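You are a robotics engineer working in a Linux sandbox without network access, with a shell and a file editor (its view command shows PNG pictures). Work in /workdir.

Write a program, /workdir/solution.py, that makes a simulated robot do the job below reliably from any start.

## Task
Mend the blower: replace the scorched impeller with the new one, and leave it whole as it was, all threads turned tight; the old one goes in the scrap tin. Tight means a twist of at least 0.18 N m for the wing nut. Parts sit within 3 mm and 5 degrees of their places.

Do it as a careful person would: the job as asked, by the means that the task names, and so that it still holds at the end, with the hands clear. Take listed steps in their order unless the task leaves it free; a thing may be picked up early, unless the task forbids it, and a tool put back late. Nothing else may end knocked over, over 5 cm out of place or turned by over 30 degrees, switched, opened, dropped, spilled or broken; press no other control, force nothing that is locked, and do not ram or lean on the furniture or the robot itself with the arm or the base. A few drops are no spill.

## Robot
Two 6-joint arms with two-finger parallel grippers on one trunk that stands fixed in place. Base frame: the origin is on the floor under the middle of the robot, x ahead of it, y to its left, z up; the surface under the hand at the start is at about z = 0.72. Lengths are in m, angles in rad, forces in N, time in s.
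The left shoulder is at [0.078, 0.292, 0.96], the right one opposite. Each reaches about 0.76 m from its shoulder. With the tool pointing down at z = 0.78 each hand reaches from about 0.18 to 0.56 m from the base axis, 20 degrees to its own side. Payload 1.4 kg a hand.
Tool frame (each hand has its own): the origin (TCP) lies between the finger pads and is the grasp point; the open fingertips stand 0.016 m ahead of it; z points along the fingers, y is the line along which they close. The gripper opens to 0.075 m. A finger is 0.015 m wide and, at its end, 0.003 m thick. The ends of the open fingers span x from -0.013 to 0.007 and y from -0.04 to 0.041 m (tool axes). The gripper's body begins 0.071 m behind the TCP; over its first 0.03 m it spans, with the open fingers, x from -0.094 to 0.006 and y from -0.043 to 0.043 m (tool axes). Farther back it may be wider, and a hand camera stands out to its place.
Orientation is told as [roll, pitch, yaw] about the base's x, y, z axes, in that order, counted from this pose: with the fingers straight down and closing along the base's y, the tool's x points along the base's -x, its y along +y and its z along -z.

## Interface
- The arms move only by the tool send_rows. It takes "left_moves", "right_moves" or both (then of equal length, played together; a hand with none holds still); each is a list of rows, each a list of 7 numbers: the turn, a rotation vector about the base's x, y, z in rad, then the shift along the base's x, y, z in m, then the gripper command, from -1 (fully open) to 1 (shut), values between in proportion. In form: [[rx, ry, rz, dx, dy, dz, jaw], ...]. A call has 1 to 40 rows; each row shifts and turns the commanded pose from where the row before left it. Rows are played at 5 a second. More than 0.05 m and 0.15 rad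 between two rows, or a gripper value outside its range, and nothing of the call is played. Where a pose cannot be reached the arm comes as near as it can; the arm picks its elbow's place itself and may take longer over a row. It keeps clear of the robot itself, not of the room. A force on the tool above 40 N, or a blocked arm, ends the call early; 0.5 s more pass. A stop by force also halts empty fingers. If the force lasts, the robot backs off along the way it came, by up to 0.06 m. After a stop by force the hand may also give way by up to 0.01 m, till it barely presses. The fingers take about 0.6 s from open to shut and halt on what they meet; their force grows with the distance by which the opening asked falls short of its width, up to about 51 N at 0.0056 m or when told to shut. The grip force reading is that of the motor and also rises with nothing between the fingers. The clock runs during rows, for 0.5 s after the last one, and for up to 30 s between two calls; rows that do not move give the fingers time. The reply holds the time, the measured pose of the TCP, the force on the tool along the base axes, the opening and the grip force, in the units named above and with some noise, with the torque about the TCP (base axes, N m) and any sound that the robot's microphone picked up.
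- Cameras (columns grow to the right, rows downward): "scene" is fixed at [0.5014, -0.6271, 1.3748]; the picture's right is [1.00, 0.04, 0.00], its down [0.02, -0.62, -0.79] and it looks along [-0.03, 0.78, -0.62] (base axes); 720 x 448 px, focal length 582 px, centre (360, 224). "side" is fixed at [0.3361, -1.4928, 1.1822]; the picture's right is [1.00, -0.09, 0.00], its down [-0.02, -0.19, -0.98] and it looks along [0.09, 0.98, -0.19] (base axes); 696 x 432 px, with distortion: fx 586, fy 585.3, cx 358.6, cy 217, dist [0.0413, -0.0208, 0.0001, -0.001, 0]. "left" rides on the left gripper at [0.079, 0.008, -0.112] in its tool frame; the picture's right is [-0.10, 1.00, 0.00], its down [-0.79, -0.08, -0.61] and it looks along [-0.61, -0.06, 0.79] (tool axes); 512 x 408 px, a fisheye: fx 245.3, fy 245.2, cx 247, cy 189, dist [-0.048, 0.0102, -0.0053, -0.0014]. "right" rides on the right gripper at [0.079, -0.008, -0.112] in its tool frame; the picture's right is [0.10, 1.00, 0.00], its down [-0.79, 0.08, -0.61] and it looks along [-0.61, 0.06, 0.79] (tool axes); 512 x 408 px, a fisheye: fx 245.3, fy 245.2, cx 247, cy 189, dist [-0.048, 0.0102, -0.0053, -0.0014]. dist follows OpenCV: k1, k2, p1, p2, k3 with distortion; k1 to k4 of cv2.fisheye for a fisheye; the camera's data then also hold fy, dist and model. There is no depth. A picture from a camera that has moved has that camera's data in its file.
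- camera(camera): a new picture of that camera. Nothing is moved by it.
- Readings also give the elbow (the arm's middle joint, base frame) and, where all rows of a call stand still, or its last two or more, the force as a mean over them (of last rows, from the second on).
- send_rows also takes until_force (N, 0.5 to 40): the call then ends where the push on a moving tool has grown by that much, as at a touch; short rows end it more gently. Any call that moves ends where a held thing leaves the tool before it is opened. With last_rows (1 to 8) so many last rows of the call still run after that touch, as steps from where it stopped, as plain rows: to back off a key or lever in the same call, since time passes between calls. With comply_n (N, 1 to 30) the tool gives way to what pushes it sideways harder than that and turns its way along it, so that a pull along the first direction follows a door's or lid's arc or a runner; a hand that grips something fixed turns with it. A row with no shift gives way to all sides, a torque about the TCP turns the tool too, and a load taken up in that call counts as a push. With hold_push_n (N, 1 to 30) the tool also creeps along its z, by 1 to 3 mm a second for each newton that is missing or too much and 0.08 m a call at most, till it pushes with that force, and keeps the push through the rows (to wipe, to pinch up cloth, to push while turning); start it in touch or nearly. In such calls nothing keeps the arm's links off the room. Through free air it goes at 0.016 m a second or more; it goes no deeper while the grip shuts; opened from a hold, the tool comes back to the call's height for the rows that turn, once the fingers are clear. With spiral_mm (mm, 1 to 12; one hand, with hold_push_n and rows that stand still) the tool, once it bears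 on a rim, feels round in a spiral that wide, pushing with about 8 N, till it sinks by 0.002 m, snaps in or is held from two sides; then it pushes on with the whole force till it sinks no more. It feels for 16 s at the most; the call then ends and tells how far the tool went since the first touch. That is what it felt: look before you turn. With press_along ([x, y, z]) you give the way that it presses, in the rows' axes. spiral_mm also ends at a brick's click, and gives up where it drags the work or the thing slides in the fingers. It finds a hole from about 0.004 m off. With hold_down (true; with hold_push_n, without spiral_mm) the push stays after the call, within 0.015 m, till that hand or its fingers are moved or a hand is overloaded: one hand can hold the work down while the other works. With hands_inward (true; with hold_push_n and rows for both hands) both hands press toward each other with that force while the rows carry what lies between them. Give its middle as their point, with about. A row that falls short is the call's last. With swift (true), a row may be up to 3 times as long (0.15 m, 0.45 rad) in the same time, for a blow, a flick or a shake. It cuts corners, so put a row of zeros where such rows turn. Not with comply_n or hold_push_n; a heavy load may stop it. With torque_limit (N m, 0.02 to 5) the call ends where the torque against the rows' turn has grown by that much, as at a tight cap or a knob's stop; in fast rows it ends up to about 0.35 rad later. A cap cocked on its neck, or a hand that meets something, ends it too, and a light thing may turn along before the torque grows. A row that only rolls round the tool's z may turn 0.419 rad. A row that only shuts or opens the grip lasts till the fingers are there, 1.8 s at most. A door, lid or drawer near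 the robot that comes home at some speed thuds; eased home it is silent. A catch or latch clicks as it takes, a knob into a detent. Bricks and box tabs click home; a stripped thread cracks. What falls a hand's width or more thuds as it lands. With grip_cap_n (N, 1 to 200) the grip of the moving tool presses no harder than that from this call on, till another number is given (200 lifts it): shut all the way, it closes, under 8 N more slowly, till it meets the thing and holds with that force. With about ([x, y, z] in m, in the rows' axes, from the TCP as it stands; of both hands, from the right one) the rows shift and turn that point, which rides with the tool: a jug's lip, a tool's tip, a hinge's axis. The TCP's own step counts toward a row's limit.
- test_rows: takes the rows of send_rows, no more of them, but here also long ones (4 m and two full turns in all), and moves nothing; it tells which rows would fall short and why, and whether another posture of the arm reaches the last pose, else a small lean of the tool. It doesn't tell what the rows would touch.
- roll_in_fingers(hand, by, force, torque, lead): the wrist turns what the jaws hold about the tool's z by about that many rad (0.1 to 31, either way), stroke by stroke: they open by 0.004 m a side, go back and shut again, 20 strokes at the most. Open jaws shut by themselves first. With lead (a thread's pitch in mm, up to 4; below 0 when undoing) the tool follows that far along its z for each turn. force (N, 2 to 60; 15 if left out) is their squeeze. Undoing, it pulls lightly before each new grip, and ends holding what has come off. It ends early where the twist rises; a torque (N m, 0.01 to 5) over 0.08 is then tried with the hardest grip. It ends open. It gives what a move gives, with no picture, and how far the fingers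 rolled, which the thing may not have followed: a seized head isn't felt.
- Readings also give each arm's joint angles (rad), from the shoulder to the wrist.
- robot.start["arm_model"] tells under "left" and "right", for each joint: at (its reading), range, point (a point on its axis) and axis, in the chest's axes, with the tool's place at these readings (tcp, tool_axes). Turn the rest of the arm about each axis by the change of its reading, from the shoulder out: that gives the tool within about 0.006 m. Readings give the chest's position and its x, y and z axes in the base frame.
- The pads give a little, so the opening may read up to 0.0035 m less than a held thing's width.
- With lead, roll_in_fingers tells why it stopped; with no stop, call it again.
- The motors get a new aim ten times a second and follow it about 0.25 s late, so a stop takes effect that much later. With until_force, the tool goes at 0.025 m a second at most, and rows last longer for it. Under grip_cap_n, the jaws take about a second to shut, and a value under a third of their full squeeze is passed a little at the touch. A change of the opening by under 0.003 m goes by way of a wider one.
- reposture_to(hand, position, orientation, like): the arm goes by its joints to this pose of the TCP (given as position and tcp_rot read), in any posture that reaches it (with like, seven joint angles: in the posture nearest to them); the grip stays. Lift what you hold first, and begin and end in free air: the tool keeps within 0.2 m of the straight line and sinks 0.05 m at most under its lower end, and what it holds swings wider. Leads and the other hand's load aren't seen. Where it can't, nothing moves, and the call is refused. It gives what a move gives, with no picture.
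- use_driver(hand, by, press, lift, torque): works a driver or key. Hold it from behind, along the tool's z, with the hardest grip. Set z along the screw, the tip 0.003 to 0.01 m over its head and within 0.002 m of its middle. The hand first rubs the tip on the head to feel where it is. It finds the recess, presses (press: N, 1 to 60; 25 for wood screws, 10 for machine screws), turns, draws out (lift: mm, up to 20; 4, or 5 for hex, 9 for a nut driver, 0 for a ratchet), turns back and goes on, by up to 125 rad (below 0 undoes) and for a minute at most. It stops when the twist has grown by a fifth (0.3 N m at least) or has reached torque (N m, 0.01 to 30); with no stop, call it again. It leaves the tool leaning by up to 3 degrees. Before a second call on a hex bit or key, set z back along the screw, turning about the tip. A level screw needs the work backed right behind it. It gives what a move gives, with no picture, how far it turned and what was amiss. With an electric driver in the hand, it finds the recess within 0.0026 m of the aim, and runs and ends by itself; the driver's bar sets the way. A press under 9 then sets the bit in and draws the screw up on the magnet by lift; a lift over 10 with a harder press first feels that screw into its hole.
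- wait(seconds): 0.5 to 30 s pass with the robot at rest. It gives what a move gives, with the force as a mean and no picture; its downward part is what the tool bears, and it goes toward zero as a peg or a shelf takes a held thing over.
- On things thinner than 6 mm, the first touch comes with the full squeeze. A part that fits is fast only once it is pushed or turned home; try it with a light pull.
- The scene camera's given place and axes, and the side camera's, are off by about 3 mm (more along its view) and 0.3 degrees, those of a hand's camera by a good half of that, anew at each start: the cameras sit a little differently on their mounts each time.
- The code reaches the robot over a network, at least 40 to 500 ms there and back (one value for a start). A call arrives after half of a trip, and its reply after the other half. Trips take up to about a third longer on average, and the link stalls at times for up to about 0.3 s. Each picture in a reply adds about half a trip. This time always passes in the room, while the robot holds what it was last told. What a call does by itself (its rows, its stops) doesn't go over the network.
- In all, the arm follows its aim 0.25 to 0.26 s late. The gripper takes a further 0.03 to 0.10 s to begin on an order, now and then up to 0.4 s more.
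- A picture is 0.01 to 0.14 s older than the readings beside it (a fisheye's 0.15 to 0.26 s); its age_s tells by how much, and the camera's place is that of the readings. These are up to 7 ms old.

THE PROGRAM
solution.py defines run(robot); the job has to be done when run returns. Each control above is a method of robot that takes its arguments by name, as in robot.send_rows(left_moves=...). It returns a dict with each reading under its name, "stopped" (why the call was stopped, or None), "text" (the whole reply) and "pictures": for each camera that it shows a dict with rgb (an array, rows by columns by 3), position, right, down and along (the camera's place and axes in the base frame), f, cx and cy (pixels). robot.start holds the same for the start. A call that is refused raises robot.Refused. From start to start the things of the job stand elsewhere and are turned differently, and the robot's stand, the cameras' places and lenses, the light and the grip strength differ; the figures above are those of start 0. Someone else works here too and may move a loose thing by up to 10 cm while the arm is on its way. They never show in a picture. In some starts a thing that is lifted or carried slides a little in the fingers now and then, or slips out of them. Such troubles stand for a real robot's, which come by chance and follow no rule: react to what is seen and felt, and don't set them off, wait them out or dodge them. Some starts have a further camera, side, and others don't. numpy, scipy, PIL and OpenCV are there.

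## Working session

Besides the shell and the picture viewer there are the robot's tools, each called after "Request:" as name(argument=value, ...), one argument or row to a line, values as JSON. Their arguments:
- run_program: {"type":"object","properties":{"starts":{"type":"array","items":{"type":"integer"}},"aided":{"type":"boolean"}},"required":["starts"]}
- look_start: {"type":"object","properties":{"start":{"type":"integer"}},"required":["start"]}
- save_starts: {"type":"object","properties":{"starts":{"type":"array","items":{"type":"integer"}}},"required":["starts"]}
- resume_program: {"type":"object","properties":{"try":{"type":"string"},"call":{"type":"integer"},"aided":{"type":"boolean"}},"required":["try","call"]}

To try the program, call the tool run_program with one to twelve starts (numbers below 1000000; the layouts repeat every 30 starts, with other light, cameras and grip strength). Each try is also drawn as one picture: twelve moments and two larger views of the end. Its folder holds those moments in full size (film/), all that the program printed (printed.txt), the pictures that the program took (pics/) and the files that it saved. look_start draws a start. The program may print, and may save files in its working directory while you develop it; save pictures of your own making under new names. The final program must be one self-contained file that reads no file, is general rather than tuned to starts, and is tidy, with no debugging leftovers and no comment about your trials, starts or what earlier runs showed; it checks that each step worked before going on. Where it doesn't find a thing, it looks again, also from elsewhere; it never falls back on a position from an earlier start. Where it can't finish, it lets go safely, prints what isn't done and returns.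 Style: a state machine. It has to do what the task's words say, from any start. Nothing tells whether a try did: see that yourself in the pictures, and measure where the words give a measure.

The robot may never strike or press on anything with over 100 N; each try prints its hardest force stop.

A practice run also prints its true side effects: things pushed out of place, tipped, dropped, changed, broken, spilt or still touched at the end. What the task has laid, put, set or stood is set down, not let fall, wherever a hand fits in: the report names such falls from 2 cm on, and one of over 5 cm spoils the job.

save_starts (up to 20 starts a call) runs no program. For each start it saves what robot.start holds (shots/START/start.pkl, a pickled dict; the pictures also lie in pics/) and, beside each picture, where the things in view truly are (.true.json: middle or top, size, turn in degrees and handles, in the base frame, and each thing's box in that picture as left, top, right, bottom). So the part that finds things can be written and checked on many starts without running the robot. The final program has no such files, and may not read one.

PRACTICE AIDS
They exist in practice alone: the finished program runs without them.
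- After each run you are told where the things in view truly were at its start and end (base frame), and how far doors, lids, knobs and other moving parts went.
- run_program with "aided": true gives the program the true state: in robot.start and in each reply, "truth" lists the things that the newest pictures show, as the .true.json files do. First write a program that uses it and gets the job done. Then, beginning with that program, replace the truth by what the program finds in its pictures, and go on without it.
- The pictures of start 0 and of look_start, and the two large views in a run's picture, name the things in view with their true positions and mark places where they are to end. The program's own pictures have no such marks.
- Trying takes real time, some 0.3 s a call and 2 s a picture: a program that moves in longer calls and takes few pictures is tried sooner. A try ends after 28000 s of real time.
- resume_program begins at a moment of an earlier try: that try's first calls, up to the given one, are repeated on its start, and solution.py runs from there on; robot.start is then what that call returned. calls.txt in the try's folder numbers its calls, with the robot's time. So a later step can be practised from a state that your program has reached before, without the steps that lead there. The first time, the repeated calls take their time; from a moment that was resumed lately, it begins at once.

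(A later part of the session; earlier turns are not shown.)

Request:
run_program(
  starts=[82,90,91,92,93,94,95,97,98,99,100,102],
  aided=false,
)

```text
start 82: the program ran to its end; ended at 1230 s after 756 calls; force stops 0; side effects: none; picture: runs/051_start82/film.png
truly, at the start (base frame, m): blower body middle [0.41, 0.148, 0.762], turned -34.0 degrees; blue fan cover middle [0.4, 0.133, 0.799], turned -34.0 degrees; finger guard middle [0.4, 0.133, 0.804], turned -34.0 degrees; impeller middle [0.265, 0.424, 0.747], turned -102.0 degrees; wing nut middle [0.34, 0.172, 0.805], turned -34.0 degrees; wing nut middle [0.46, 0.093, 0.805], turned -34.0 degrees; scorched impeller middle [0.4, 0.133, 0.787], turned -34.0 degrees; scrap tin top [0.678, 0.027, 0.724], turned -49.0 degrees; spares board middle [0.293, 0.357, 0.724], turned -35.0 degrees; leaflet middle [0.632, 0.341, 0.853], turned -42.0 degrees
truly, at the end (base frame, m): blower body middle [0.41, 0.148, 0.762], turned -34.0 degrees; blue fan cover middle [0.399, 0.132, 0.799], turned -34.0 degrees; finger guard middle [0.399, 0.133, 0.804], turned -34.0 degrees; impeller middle [0.4, 0.132, 0.787], turned 146.0 degrees; wing nut middle [0.34, 0.172, 0.805], turned 16.0 degrees; wing nut middle [0.459, 0.092, 0.805], turned -6.0 degrees; scorched impeller middle [0.667, 0.035, 0.743], turned -112.0 degrees; scrap tin top [0.68, 0.026, 0.724], turned -49.0 degrees; spares board middle [0.293, 0.357, 0.724], turned -35.0 degrees; leaflet middle [0.632, 0.341, 0.853], turned -42.0 degrees; take-away box right side middle [0.276, 0.137, 0.611], turned to 0.0 degrees (shut 90.0, open 0.0)
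truly, parts that move: take-away box right side turns from 90 (shut) to 0 (open) degrees: 0 at the start, 0 to 0 on the way, 0 at the end
Done: the wing nut is on the table.
Done: the wing nut is on the table.
Done: the finger guard is on the table.
Done: the fan cover is on the table.
Done: the scorched impeller is in the tin.
Done: the new impeller is on the blower.
Done: the fan cover is on the blower.
Done: the finger guard is on the blower.
The wing nut is tight, at a twist of 0.46 N m.
Done: the wing nut is on the blower.
The wing nut is tight, at a twist of 0.49 N m.
Done: the wing nut is on the blower.

start 90: the program ran to its end; ended at 1586 s after 934 calls; force stops 0; side effects: none; picture: runs/051_start90/film.png
truly, at the start (base frame, m): blower body middle [0.477, 0.083, 0.762], turned -47.0 degrees; blue fan cover middle [0.464, 0.07, 0.799], turned -47.0 degrees; finger guard middle [0.464, 0.07, 0.804], turned -47.0 degrees; impeller middle [0.323, 0.318, 0.747], turned -131.0 degrees; wing nut middle [0.414, 0.122, 0.805], turned -47.0 degrees; wing nut middle [0.513, 0.017, 0.805], turned -47.0 degrees; scorched impeller middle [0.464, 0.07, 0.787], turned -47.0 degrees; scrap tin top [0.69, -0.074, 0.724], turned -48.0 degrees; spares board middle [0.328, 0.263, 0.724], turned -59.0 degrees; take-away box right back ear middle [0.357, -0.015, 0.611], turned to 0.0 degrees (shut 90.0, open 0.0); take-away box right side middle [0.276, 0.066, 0.611], turned to 0.0 degrees (shut 90.0, open 0.0); take-away box right front ear middle [0.195, 0.148, 0.611], turned to -0.0 degrees (shut 90.0, open 0.0); leaflet middle [0.644, 0.324, 0.853], turned -52.0 degrees; scrap tin middle [0.69, -0.074, 0.737], turned -48.0 degrees
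truly, at the end (base frame, m): blower body middle [0.48, 0.083, 0.762], turned -49.0 degrees; blue fan cover middle [0.465, 0.07, 0.799], turned -49.0 degrees; finger guard middle [0.465, 0.07, 0.804], turned -49.0 degrees; impeller middle [0.465, 0.07, 0.787], turned 176.0 degrees; wing nut middle [0.418, 0.125, 0.805], turned -126.0 degrees; wing nut middle [0.513, 0.016, 0.805], turned -39.0 degrees; scorched impeller middle [0.689, -0.067, 0.743], turned -121.0 degrees; scrap tin top [0.692, -0.075, 0.724], turned -48.0 degrees; spares board middle [0.328, 0.264, 0.724], turned -59.0 degrees; leaflet middle [0.644, 0.324, 0.853], turned -52.0 degrees; take-away box right front ear middle [0.195, 0.148, 0.611], turned to -0.0 degrees (shut 90.0, open 0.0)
truly, parts that move: take-away box right back ear turns from 90 (shut) to 0 (open) degrees: 0 at the start, 0 to 0 on the way, 0 at the end; take-away box right side turns from 90 (shut) to 0 (open) degrees: 0 at the start, 0 to 0 on the way, 0 at the end; take-away box right front ear turns from 90 (shut) to 0 (open) degrees: -0 at the start, -0 to -0 on the way, -0 at the end
Done: the wing nut is on the table.
Done: the wing nut is on the table.
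Done: the finger guard is on the table.
Done: the fan cover is on the table.
Done: the scorched impeller is in the tin.
Done: the new impeller is on the blower.
Done: the fan cover is on the blower.
Done: the finger guard is on the blower.
The wing nut is tight, at a twist of 0.75 N m.
Done: the wing nut is on the blower.
The wing nut is tight, at a twist of 0.51 N m.
Done: the wing nut is on the blower.

start 91: the program ran to its end; ended at 1778 s after 992 calls; force stops 0; side effects: none; picture: runs/051_start91/film.png
truly, at the start (base frame, m): blower body middle [0.434, 0.047, 0.762], turned -58.0 degrees; blue fan cover middle [0.418, 0.037, 0.799], turned -58.0 degrees; finger guard middle [0.418, 0.037, 0.804], turned -58.0 degrees; impeller middle [0.325, 0.247, 0.747], turned -93.0 degrees; wing nut middle [0.379, 0.098, 0.805], turned -58.0 degrees; wing nut middle [0.456, -0.024, 0.805], turned -58.0 degrees; scorched impeller middle [0.418, 0.037, 0.787], turned -58.0 degrees; scrap tin top [0.696, -0.02, 0.724], turned -40.0 degrees; spares board middle [0.305, 0.286, 0.724], turned -31.0 degrees; leaflet middle [0.665, 0.3, 0.853], turned -43.0 degrees; scrap tin middle [0.696, -0.02, 0.737], turned -40.0 degrees
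truly, at the end (base frame, m): blower body middle [0.434, 0.047, 0.762], turned -58.0 degrees; blue fan cover middle [0.418, 0.037, 0.799], turned -58.0 degrees; finger guard middle [0.418, 0.036, 0.804], turned -58.0 degrees; impeller middle [0.417, 0.037, 0.787], turned -148.0 degrees; wing nut middle [0.379, 0.098, 0.805], turned 1.0 degrees; wing nut middle [0.456, -0.024, 0.805], turned -80.0 degrees; scorched impeller middle [0.69, -0.015, 0.743], turned -116.0 degrees; scrap tin top [0.697, -0.021, 0.724], turned -41.0 degrees; spares board middle [0.305, 0.286, 0.724], turned -31.0 degrees; leaflet middle [0.665, 0.3, 0.853], turned -43.0 degrees
Done: the wing nut is on the table.
Done: the wing nut is on the table.
Done: the finger guard is on the table.
Done: the fan cover is on the table.
Done: the scorched impeller is in the tin.
Done: the new impeller is on the blower.
Done: the fan cover is on the blower.
Done: the finger guard is on the blower.
The wing nut is tight, at a twist of 0.65 N m.
Done: the wing nut is on the blower.
The wing nut is tight, at a twist of 0.50 N m.
Done: the wing nut is on the blower.

start 92: the program ran to its end; ended at 1293 s after 762 calls; force stops 0; side effects: none; picture: runs/051_start92/film.png
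truly, at the start (base frame, m): blower body middle [0.376, 0.108, 0.762], turned -51.0 degrees; blue fan cover middle [0.361, 0.096, 0.799], turned -51.0 degrees; finger guard middle [0.361, 0.096, 0.804], turned -51.0 degrees; impeller middle [0.299, 0.378, 0.747], turned -97.0 degrees; wing nut middle [0.316, 0.152, 0.805], turned -51.0 degrees; wing nut middle [0.406, 0.04, 0.805], turned -51.0 degrees; scorched impeller middle [0.361, 0.096, 0.787], turned -51.0 degrees; scrap tin top [0.624, 0.031, 0.724], turned -49.0 degrees; spares board middle [0.241, 0.349, 0.724], turned -40.0 degrees; leaflet middle [0.646, 0.305, 0.853], turned -46.0 degrees; scrap tin middle [0.624, 0.031, 0.737], turned -49.0 degrees
truly, at the end (base frame, m): blower body middle [0.376, 0.108, 0.762], turned -51.0 degrees; blue fan cover middle [0.362, 0.096, 0.799], turned -51.0 degrees; finger guard middle [0.362, 0.095, 0.804], turned -52.0 degrees; impeller middle [0.362, 0.096, 0.787], turned 129.0 degrees; wing nut middle [0.316, 0.152, 0.805], turned 11.0 degrees; wing nut middle [0.407, 0.04, 0.805], turned -5.0 degrees; scorched impeller middle [0.62, 0.035, 0.743], turned -115.0 degrees; scrap tin top [0.624, 0.031, 0.724], turned -49.0 degrees; spares board middle [0.241, 0.349, 0.724], turned -40.0 degrees; leaflet middle [0.646, 0.305, 0.853], turned -46.0 degrees
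Done: the wing nut is on the table.
Done: the wing nut is on the table.
Done: the finger guard is on the table.
Done: the fan cover is on the table.
Done: the scorched impeller is in the tin.
Done: the new impeller is on the blower.
Done: the fan cover is on the blower.
Done: the finger guard is on the blower.
The wing nut is tight, at a twist of 0.47 N m.
Done: the wing nut is on the blower.
The wing nut is tight, at a twist of 0.71 N m.
Done: the wing nut is on the blower.

start 93: the program ran to its end; ended at 1545 s after 921 calls; force stops 0; side effects: none; picture: runs/051_start93/film.png
truly, at the start (base frame, m): blower body middle [0.482, 0.189, 0.762], turned -14.0 degrees; blue fan cover middle [0.478, 0.171, 0.799], turned -14.0 degrees; finger guard middle [0.478, 0.171, 0.804], turned -14.0 degrees; impeller middle [0.35, 0.483, 0.747], turned 0.0 degrees; wing nut middle [0.408, 0.188, 0.805], turned -14.0 degrees; wing nut middle [0.548, 0.154, 0.805], turned -14.0 degrees; scorched impeller middle [0.478, 0.171, 0.787], turned -14.0 degrees; scrap tin top [0.74, 0.047, 0.724], turned -34.0 degrees; spares board middle [0.338, 0.405, 0.724], turned -62.0 degrees; leaflet middle [0.648, 0.454, 0.853], turned -48.0 degrees
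truly, at the end (base frame, m): blower body middle [0.482, 0.189, 0.762], turned -13.0 degrees; blue fan cover middle [0.478, 0.17, 0.799], turned -13.0 degrees; finger guard middle [0.479, 0.17, 0.804], turned -14.0 degrees; impeller middle [0.478, 0.17, 0.787], turned -58.0 degrees; wing nut middle [0.408, 0.187, 0.805], turned 25.0 degrees; wing nut middle [0.548, 0.154, 0.805], turned -21.0 degrees; scorched impeller middle [0.735, 0.052, 0.743], turned -109.0 degrees; scrap tin top [0.742, 0.046, 0.724], turned -34.0 degrees; spares board middle [0.338, 0.405, 0.724], turned -62.0 degrees; take-away box right front ear middle [0.23, 0.254, 0.611], turned to -0.0 degrees (shut 90.0, open 0.0); take-away box right side middle [0.311, 0.172, 0.611], turned to 0.0 degrees (shut 90.0, open 0.0); leaflet middle [0.648, 0.454, 0.853], turned -48.0 degrees
truly, parts that move: take-away box right front ear turns from 90 (shut) to 0 (open) degrees: -0 at the start, -0 to -0 on the way, -0 at the end; take-away box right side turns from 90 (shut) to 0 (open) degrees: 0 at the start, 0 to 0 on the way, 0 at the end
Done: the wing nut is on the table.
Done: the wing nut is on the table.
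Done: the finger guard is on the table.
Done: the fan cover is on the table.
Done: the scorched impeller is in the tin.
Done: the new impeller is on the blower.
Done: the fan cover is on the blower.
Done: the finger guard is on the blower.
The wing nut is tight, at a twist of 0.44 N m.
Done: the wing nut is on the blower.
The wing nut is tight, at a twist of 0.51 N m.
Done: the wing nut is on the blower.

start 94: the program ran to its end; ended at 1374 s after 781 calls; force stops 0; side effects: none; picture: runs/051_start94/film.png
truly, at the start (base frame, m): blower body middle [0.483, 0.179, 0.762], turned -24.0 degrees; blue fan cover middle [0.475, 0.162, 0.799], turned -24.0 degrees; finger guard middle [0.475, 0.162, 0.804], turned -24.0 degrees; impeller middle [0.329, 0.31, 0.747], turned -142.0 degrees; wing nut middle [0.409, 0.192, 0.805], turned -24.0 degrees; wing nut middle [0.541, 0.133, 0.805], turned -24.0 degrees; scorched impeller middle [0.475, 0.162, 0.787], turned -24.0 degrees; scrap tin top [0.725, 0.078, 0.724], turned -50.0 degrees; spares board middle [0.346, 0.376, 0.724], turned -30.0 degrees
truly, at the end (base frame, m): blower body middle [0.482, 0.178, 0.762], turned -24.0 degrees; blue fan cover middle [0.474, 0.161, 0.799], turned -24.0 degrees; finger guard middle [0.475, 0.16, 0.804], turned -24.0 degrees; impeller middle [0.474, 0.161, 0.787], turned 156.0 degrees; wing nut middle [0.409, 0.191, 0.805], turned 19.0 degrees; wing nut middle [0.54, 0.132, 0.805], turned -93.0 degrees; scorched impeller middle [0.722, 0.081, 0.743], turned -108.0 degrees; scrap tin top [0.726, 0.078, 0.724], turned -50.0 degrees; spares board middle [0.346, 0.376, 0.724], turned -29.0 degrees; take-away box right front ear middle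 [0.23, 0.254, 0.611], turned to -0.0 degrees (shut 90.0, open 0.0); take-away box right side middle [0.311, 0.172, 0.611], turned to 0.0 degrees (shut 90.0, open 0.0)
truly, parts that move: take-away box right front ear turns from 90 (shut) to 0 (open) degrees: -0 at the start, -0 to -0 on the way, -0 at the end; take-away box right side turns from 90 (shut) to 0 (open) degrees: 0 at the start, 0 to 0 on the way, 0 at the end
Done: the wing nut is on the table.
Done: the wing nut is on the table.
Done: the finger guard is on the table.
Done: the fan cover is on the table.
Done: the scorched impeller is in the tin.
Done: the new impeller is on the blower.
Done: the fan cover is on the blower.
Done: the finger guard is on the blower.
The wing nut is tight, at a twist of 0.58 N m.
Done: the wing nut is on the blower.
The wing nut is tight, at a twist of 0.58 N m.
Done: the wing nut is on the blower.

start 95: the program ran to its end; ended at 1094 s after 676 calls; force stops 0; side effects: none; picture: runs/051_start95/film.png
truly, at the start (base frame, m): blower body middle [0.502, 0.207, 0.762], turned -19.0 degrees; blue fan cover middle [0.496, 0.189, 0.799], turned -19.0 degrees; finger guard middle [0.496, 0.189, 0.804], turned -19.0 degrees; impeller middle [0.323, 0.476, 0.747], turned -164.0 degrees; wing nut middle [0.427, 0.212, 0.805], turned -19.0 degrees; wing nut middle [0.564, 0.166, 0.805], turned -19.0 degrees; scorched impeller middle [0.496, 0.189, 0.787], turned -19.0 degrees; scrap tin top [0.728, 0.041, 0.724], turned -46.0 degrees; spares board middle [0.311, 0.43, 0.724], turned -45.0 degrees; leaflet middle [0.641, 0.445, 0.853], turned -35.0 degrees
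truly, at the end (base frame, m): blower body middle [0.502, 0.207, 0.762], turned -19.0 degrees; blue fan cover middle [0.265, 0.611, 0.729], turned -9.0 degrees; finger guard middle [0.328, 0.208, 0.73], turned -110.0 degrees; impeller middle [0.323, 0.476, 0.747], turned -164.0 degrees; wing nut middle [0.43, 0.04, 0.729], turned -38.0 degrees; wing nut middle [0.359, 0.071, 0.729], turned -41.0 degrees; scorched impeller middle [0.718, 0.04, 0.743], turned -115.0 degrees; scrap tin top [0.732, 0.039, 0.724], turned -46.0 degrees; spares board middle [0.311, 0.43, 0.724], turned -45.0 degrees; take-away box right front ear middle [0.23, 0.254, 0.611], turned to -0.0 degrees (shut 90.0, open 0.0); take-away box right side middle [0.311, 0.172, 0.611], turned to 0.0 degrees (shut 90.0, open 0.0); leaflet middle [0.641, 0.445, 0.853], turned -35.0 degrees
truly, parts that move: take-away box right front ear turns from 90 (shut) to 0 (open) degrees: -0 at the start, -0 to -0 on the way, -0 at the end; take-away box right side turns from 90 (shut) to 0 (open) degrees: 0 at the start, 0 to 0 on the way, 0 at the end
Done: the wing nut is on the table.
Done: the wing nut is on the table.
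Done: the finger guard is on the table.
Done: the fan cover is on the table.
Trouble: the scorched impeller is not where it was.
Trouble: the scorched impeller was not found.
Trouble: the scorched impeller was not found.
Trouble: the scorched impeller was not found.
Trouble: the scorched impeller was not found.
Trouble: the scorched impeller was not found.
Trouble: the scorched impeller was not found.
Not done: the scorched impeller is not in the tin.
Not done: the new impeller is not on the blower.
Not done: the fan cover is not on the blower.
Not done: the finger guard is not on the blower.
Not done: the wing nut is not on the blower.
Not done: the wing nut is not on the blower.

start 97: the program ran to its end; ended at 1389 s after 774 calls; force stops 0; side effects: none; picture: runs/051_start97/film.png
truly, at the start (base frame, m): blower body middle [0.393, 0.066, 0.762], turned -22.0 degrees; blue fan cover middle [0.386, 0.048, 0.799], turned -22.0 degrees; finger guard middle [0.386, 0.048, 0.804], turned -22.0 degrees; impeller middle [0.363, 0.322, 0.745], turned 41.0 degrees; wing nut middle [0.319, 0.075, 0.805], turned -22.0 degrees; wing nut middle [0.453, 0.021, 0.805], turned -22.0 degrees; scorched impeller middle [0.386, 0.048, 0.787], turned -22.0 degrees; scrap tin top [0.656, -0.027, 0.724], turned -54.0 degrees; spares board middle [0.259, 0.339, 0.724], turned -37.0 degrees; scrap tin middle [0.656, -0.027, 0.737], turned -54.0 degrees; leaflet middle [0.645, 0.328, 0.853], turned -35.0 degrees; sauce cup middle [0.573, -0.191, 0.632], turned -45.0 degrees
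truly, at the end (base frame, m): blower body middle [0.393, 0.066, 0.762], turned -22.0 degrees; blue fan cover middle [0.386, 0.048, 0.799], turned -22.0 degrees; finger guard middle [0.386, 0.048, 0.804], turned -23.0 degrees; impeller middle [0.386, 0.048, 0.787], turned 23.0 degrees; wing nut middle [0.319, 0.075, 0.805], turned -7.0 degrees; wing nut middle [0.453, 0.021, 0.805], turned 6.0 degrees; scorched impeller middle [0.655, -0.023, 0.743], turned -119.0 degrees; scrap tin top [0.66, -0.029, 0.724], turned -54.0 degrees; spares board middle [0.259, 0.339, 0.724], turned -37.0 degrees; leaflet middle [0.645, 0.328, 0.853], turned -35.0 degrees
Done: the wing nut is on the table.
Done: the wing nut is on the table.
Done: the finger guard is on the table.
Done: the fan cover is on the table.
Done: the scorched impeller is in the tin.
Done: the new impeller is on the blower.
Done: the fan cover is on the blower.
Done: the finger guard is on the blower.
The wing nut is tight, at a twist of 0.63 N m.
Done: the wing nut is on the blower.
The wing nut is tight, at a twist of 0.54 N m.
Done: the wing nut is on the blower.

start 98: the program ran to its end; ended at 1361 s after 739 calls; force stops 0; side effects: none; picture: runs/051_start98/film.png
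truly, at the start (base frame, m): blower body middle [0.354, 0.069, 0.762], turned -52.0 degrees; blue fan cover middle [0.339, 0.057, 0.799], turned -52.0 degrees; finger guard middle [0.339, 0.057, 0.804], turned -52.0 degrees; impeller middle [0.27, 0.284, 0.747], turned 74.0 degrees; wing nut middle [0.294, 0.114, 0.805], turned -52.0 degrees; wing nut middle [0.383, 0.001, 0.805], turned -52.0 degrees; scorched impeller middle [0.339, 0.057, 0.787], turned -52.0 degrees; scrap tin top [0.657, -0.036, 0.724], turned -68.0 degrees; spares board middle [0.258, 0.308, 0.724], turned -62.0 degrees; leaflet middle [0.602, 0.366, 0.853], turned -37.0 degrees; scrap tin middle [0.657, -0.036, 0.737], turned -68.0 degrees
truly, at the end (base frame, m): blower body middle [0.353, 0.069, 0.762], turned -52.0 degrees; blue fan cover middle [0.339, 0.057, 0.799], turned -52.0 degrees; finger guard middle [0.339, 0.057, 0.804], turned -52.0 degrees; impeller middle [0.339, 0.057, 0.787], turned -52.0 degrees; wing nut middle [0.294, 0.114, 0.805], turned 3.0 degrees; wing nut middle [0.383, 0.001, 0.805], turned -2.0 degrees; scorched impeller middle [0.648, -0.026, 0.743], turned -119.0 degrees; scrap tin top [0.659, -0.037, 0.724], turned -68.0 degrees; spares board middle [0.258, 0.308, 0.724], turned -62.0 degrees; leaflet middle [0.602, 0.366, 0.853], turned -37.0 degrees
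Done: the wing nut is on the table.
Done: the wing nut is on the table.
Done: the finger guard is on the table.
Done: the fan cover is on the table.
Done: the scorched impeller is in the tin.
Done: the new impeller is on the blower.
Done: the fan cover is on the blower.
Done: the finger guard is on the blower.
The wing nut is tight, at a twist of 0.52 N m.
Done: the wing nut is on the blower.
The wing nut is tight, at a twist of 0.50 N m.
Done: the wing nut is on the blower.

start 99: the program ran to its end; ended at 1414 s after 763 calls; force stops 0; side effects: none; picture: runs/051_start99/film.png
truly, at the start (base frame, m): blower body middle [0.48, 0.17, 0.762], turned -22.0 degrees; blue fan cover middle [0.473, 0.152, 0.799], turned -22.0 degrees; finger guard middle [0.473, 0.152, 0.804], turned -22.0 degrees; impeller middle [0.319, 0.316, 0.747], turned 164.0 degrees; wing nut middle [0.406, 0.179, 0.805], turned -22.0 degrees; wing nut middle [0.54, 0.125, 0.805], turned -22.0 degrees; scorched impeller middle [0.473, 0.152, 0.787], turned -22.0 degrees; scrap tin top [0.703, -0.003, 0.724], turned -48.0 degrees; spares board middle [0.307, 0.356, 0.724], turned -57.0 degrees
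truly, at the end (base frame, m): blower body middle [0.48, 0.17, 0.762], turned -22.0 degrees; blue fan cover middle [0.473, 0.152, 0.799], turned -22.0 degrees; finger guard middle [0.474, 0.152, 0.804], turned -23.0 degrees; impeller middle [0.473, 0.153, 0.787], turned -157.0 degrees; wing nut middle [0.406, 0.18, 0.805], turned -1.0 degrees; wing nut middle [0.54, 0.125, 0.805], turned 14.0 degrees; scorched impeller middle [0.688, 0.001, 0.743], turned -116.0 degrees; scrap tin top [0.704, -0.004, 0.724], turned -48.0 degrees; spares board middle [0.307, 0.356, 0.724], turned -57.0 degrees
Done: the wing nut is on the table.
Done: the wing nut is on the table.
Done: the finger guard is on the table.
Done: the fan cover is on the table.
Trouble: the scorched impeller is not where it was.
Done: the scorched impeller is in the tin.
Done: the new impeller is on the blower.
Done: the fan cover is on the blower.
Done: the finger guard is on the blower.
The wing nut is tight, at a twist of 0.80 N m.
Done: the wing nut is on the blower.
The wing nut is tight, at a twist of 0.62 N m.
Done: the wing nut is on the blower.

start 100: the program ran to its end; ended at 1288 s after 745 calls; force stops 0; side effects: none; picture: runs/051_start100/film.png
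truly, at the start (base frame, m): blower body middle [0.388, 0.067, 0.762], turned -27.0 degrees; blue fan cover middle [0.38, 0.05, 0.799], turned -27.0 degrees; finger guard middle [0.38, 0.05, 0.804], turned -27.0 degrees; impeller middle [0.272, 0.206, 0.747], turned 158.0 degrees; wing nut middle [0.315, 0.083, 0.805], turned -27.0 degrees; wing nut middle [0.444, 0.018, 0.805], turned -27.0 degrees; scorched impeller middle [0.38, 0.05, 0.787], turned -27.0 degrees; scrap tin top [0.644, -0.029, 0.724], turned -9.0 degrees; spares board middle [0.265, 0.284, 0.724], turned -39.0 degrees; leaflet middle [0.601, 0.372, 0.853], turned -53.0 degrees; take-away box right side middle [0.241, 0.101, 0.611], turned to 0.0 degrees (shut 90.0, open 0.0); take-away box right back ear middle [0.322, 0.02, 0.611], turned to 0.0 degrees (shut 90.0, open 0.0); take-away box right front ear middle [0.159, 0.183, 0.611], turned to -0.0 degrees (shut 90.0, open 0.0); take-away box right lid wing middle [0.41, -0.054, 0.611], turned to 0.0 degrees (shut 90.0, open 0.0); serving board middle [0.127, 0.375, 0.615], turned -45.0 degrees; scrap tin middle [0.644, -0.029, 0.737], turned -9.0 degrees
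truly, at the end (base frame, m): blower body middle [0.388, 0.067, 0.762], turned -27.0 degrees; blue fan cover middle [0.379, 0.051, 0.799], turned -27.0 degrees; finger guard middle [0.379, 0.051, 0.804], turned -27.0 degrees; impeller middle [0.379, 0.051, 0.787], turned -162.0 degrees; wing nut middle [0.315, 0.083, 0.805], turned -13.0 degrees; wing nut middle [0.443, 0.018, 0.805], turned 6.0 degrees; scorched impeller middle [0.646, -0.026, 0.743], turned -118.0 degrees; scrap tin top [0.646, -0.029, 0.724], turned -9.0 degrees; spares board middle [0.265, 0.284, 0.724], turned -39.0 degrees; leaflet middle [0.601, 0.372, 0.853], turned -53.0 degrees; serving board middle [0.127, 0.375, 0.615], turned -45.0 degrees; take-away box right front ear middle [0.159, 0.183, 0.611], turned to -0.0 degrees (shut 90.0, open 0.0); take-away box right side middle [0.241, 0.101, 0.611], turned to 0.0 degrees (shut 90.0, open 0.0)
truly, parts that move: take-away box right side turns from 90 (shut) to 0 (open) degrees: 0 at the start, 0 to 0 on the way, 0 at the end; take-away box right back ear turns from 90 (shut) to 0 (open) degrees: 0 at the start, 0 to 0 on the way, 0 at the end; take-away box right front ear turns from 90 (shut) to 0 (open) degrees: -0 at the start, -0 to -0 on the way, -0 at the end; take-away box right lid wing turns from 90 (shut) to 0 (open) degrees: 0 at the start, 0 to 0 on the way, 0 at the end
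Done: the wing nut is on the table.
Done: the wing nut is on the table.
Done: the finger guard is on the table.
Done: the fan cover is on the table.
Done: the scorched impeller is in the tin.
Done: the new impeller is on the blower.
Done: the fan cover is on the blower.
Done: the finger guard is on the blower.
The wing nut is tight, at a twist of 0.66 N m.
Done: the wing nut is on the blower.
The wing nut is tight, at a twist of 0.53 N m.
Done: the wing nut is on the blower.

start 102: the program ran to its end; ended at 1379 s after 746 calls; force stops 0; side effects: none; picture: runs/051_start102/film.png
truly, at the start (base frame, m): blower body middle [0.385, 0.111, 0.762], turned -36.0 degrees; blue fan cover middle [0.374, 0.096, 0.799], turned -36.0 degrees; finger guard middle [0.374, 0.096, 0.804], turned -36.0 degrees; impeller middle [0.331, 0.302, 0.747], turned 119.0 degrees; wing nut middle [0.316, 0.139, 0.805], turned -36.0 degrees; wing nut middle [0.432, 0.053, 0.805], turned -36.0 degrees; scorched impeller middle [0.374, 0.096, 0.787], turned -36.0 degrees; scrap tin top [0.716, 0.037, 0.724], turned -28.0 degrees; spares board middle [0.313, 0.361, 0.724], turned -49.0 degrees; take-away box right back ear middle [0.357, 0.056, 0.611], turned to 0.0 degrees (shut 90.0, open 0.0); take-away box right side middle [0.276, 0.137, 0.611], turned to 0.0 degrees (shut 90.0, open 0.0); take-away box right lid wing middle [0.446, -0.018, 0.611], turned to 0.0 degrees (shut 90.0, open 0.0); take-away box right front ear middle [0.195, 0.218, 0.611], turned to -0.0 degrees (shut 90.0, open 0.0)
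truly, at the end (base frame, m): blower body middle [0.385, 0.111, 0.762], turned -37.0 degrees; blue fan cover middle [0.374, 0.095, 0.799], turned -36.0 degrees; finger guard middle [0.374, 0.096, 0.804], turned -37.0 degrees; impeller middle [0.374, 0.096, 0.787], turned 98.0 degrees; wing nut middle [0.316, 0.138, 0.805], turned 7.0 degrees; wing nut middle [0.432, 0.053, 0.805], turned 35.0 degrees; scorched impeller middle [0.714, 0.043, 0.743], turned -111.0 degrees; scrap tin top [0.718, 0.036, 0.724], turned -28.0 degrees; spares board middle [0.313, 0.361, 0.724], turned -49.0 degrees; leaflet middle [0.575, 0.453, 0.853], turned -45.0 degrees; take-away box right front ear middle [0.195, 0.218, 0.611], turned to -0.0 degrees (shut 90.0, open 0.0); take-away box right side middle [0.276, 0.137, 0.611], turned to 0.0 degrees (shut 90.0, open 0.0)
truly, parts that move: take-away box right back ear turns from 90 (shut) to 0 (open) degrees: 0 at the start, 0 to 0 on the way, 0 at the end; take-away box right side turns from 90 (shut) to 0 (open) degrees: 0 at the start, 0 to 0 on the way, 0 at the end; take-away box right lid wing turns from 90 (shut) to 0 (open) degrees: 0 at the start, 0 to 0 on the way, 0 at the end; take-away box right front ear turns from 90 (shut) to 0 (open) degrees: -0 at the start, -0 to -0 on the way, -0 at the end
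Done: the wing nut is on the table.
Done: the wing nut is on the table.
Done: the finger guard is on the table.
Done: the fan cover is on the table.
Done: the scorched impeller is in the tin.
Done: the new impeller is on the blower.
Done: the fan cover is on the blower.
Done: the finger guard is on the blower.
The wing nut is tight, at a twist of 0.54 N m.
Done: the wing nut is on the blower.
The wing nut is tight, at a twist of 0.40 N m.
Done: the wing nut is on the blower.
```

```bash
cd /workdir
cd runs/051_start95; ls pics | grep png | tail -75 | tr '\n' ' '; echo; grep -n "camera" calls.txt | tail -72 | head -14; cat /workdir/dev/pics.py; ls ../051_start99/pics | wc -l
```

```text
568_left.png 570_left.png 572_left.png 574_left.png 576_left.png 578_left.png 580_left.png 582_left.png 585_left.png 587_left.png 589_left.png 591_left.png 593_left.png 595_left.png 597_left.png 601_left.png 603_left.png 605_left.png 607_left.png 609_left.png 611_left.png 614_left.png 616_left.png 618_left.png 620_left.png 622_left.png 624_left.png 626_left.png 628_left.png 630_left.png 634_left.png 636_left.png 638_left.png 640_left.png 642_left.png 645_left.png 647_left.png 649_left.png 651_left.png 653_left.png 655_left.png 657_left.png 659_left.png 661_left.png 663_left.png 667_left.png 669_left.png 671_left.png 673_left.png 676_left.png 678_left.png 680_left.png 682_left.png 684_left.png 686_left.png 688_left.png 690_left.png 692_left.png 694_left.png 696_left.png 700_left.png 702_left.png 704_left.png 706_left.png 709_left.png 711_left.png 713_left.png 715_left.png 717_left.png 719_left.png 721_left.png 723_left.png 725_left.png 727_left.png 729_left.png 
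523:523 830.8 s camera
525:525 833.8 s camera
527:527 838.3 s camera
529:529 843.2 s camera
531:531 846.3 s camera
533:533 850.8 s camera
535:535 855.7 s camera
537:537 857.9 s camera
539:539 860.5 s camera
541:541 862.7 s camera
543:543 864.9 s camera
545:545 867.0 s camera
549:549 875.3 s camera
551:551 878.3 s camera
# pics.py run [n...]: sheet of the program's own pictures; without n lists them
import sys,glob,os,cv2,numpy as np
d='../runs/'+sys.argv[1]+'/pics/';fs=sorted(glob.glob(d+'*_left.png'),key=lambda f:int(os.path.basename(f).split('_')[0]))
ns=[int(os.path.basename(f).split('_')[0]) for f in fs]
cams=[l.split() for l in open(d+'../calls.txt') if 'camera' in l]
if len(sys.argv)==2: print(len(ns),ns[:5],ns[-5:],len(cams),cams[-1])
else:
    ims=[]
    for a in sys.argv[2:]:
        for n in (range(*map(int,a.split(':'))) if ':' in a else [int(a)]):
            im=cv2.imread(fs[n]);im=cv2.resize(im[95:255,150:350],(512,408),interpolation=cv2.INTER_CUBIC) if os.environ.get('Z') else im;cv2.putText(im,f'{n} call {cams[n-1][0]}',(4,22),0,.8,(0,255,255),2);ims.append(im)
    c=min(len(ims),4 if len(ims)>9 else 3)
    while len(ims)%c: ims.append(ims[0]*0)
    s=np.vstack([np.hstack(ims[i:i+c]) for i in range(0,len(ims),c)])
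    cv2.imwrite('/tmp/o.png',cv2.resize(s,None,fx=3/max(c,3),fy=3/max(c,3),interpolation=cv2.INTER_AREA))
298
```

View /workdir/runs/051_start95/film.png

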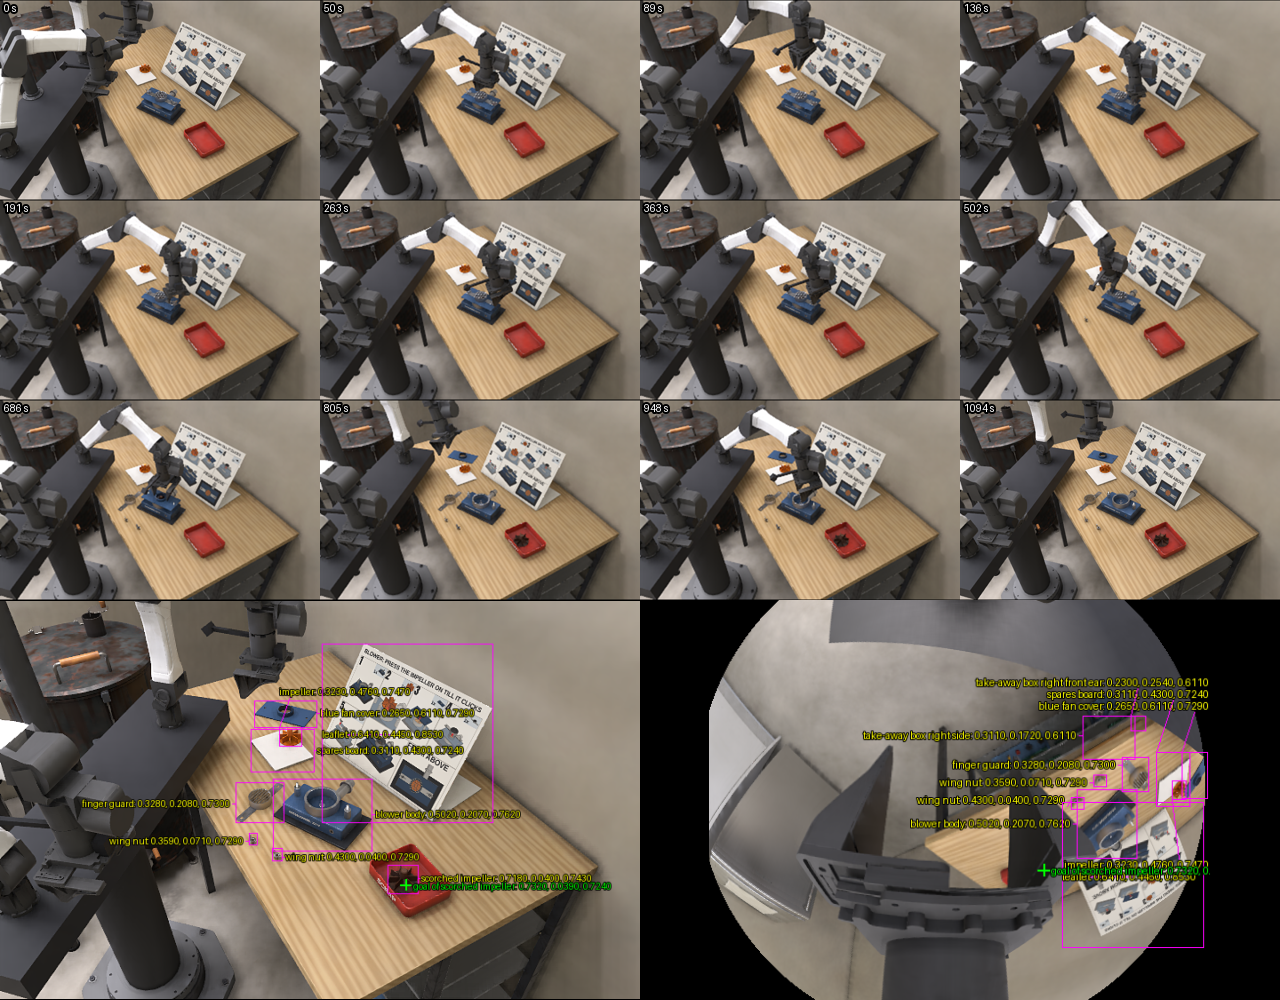

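```bash
cd /workdir/dev; python - <<'E'
import glob,os
for r in ('051_start95',):
    d='../runs/'+r+'/';cams=[l.split() for l in open(d+'calls.txt') if 'camera' in l]
    print([(i+1,c[0],c[1]) for i,c in enumerate(cams) if 700<float(c[1])<810])
E
```

```text
[(81, '446', '702.3'), (82, '455', '714.9'), (83, '459', '723.3'), (84, '461', '725.1'), (85, '464', '728.6'), (86, '467', '733.3'), (87, '469', '739.2'), (88, '481', '756.9'), (89, '485', '764.5'), (90, '487', '767.5'), (91, '489', '772.0'), (92, '491', '775.2'), (93, '493', '778.2'), (94, '495', '782.7'), (95, '497', '787.8'), (96, '499', '790.9'), (97, '501', '795.3'), (98, '503', '800.4'), (99, '505', '802.6'), (100, '507', '805.2'), (101, '509', '807.4'), (102, '511', '809.6')]
```

```bash
cd /workdir/dev; python pics.py 051_start95 87:99
```

```text
(no output)
```

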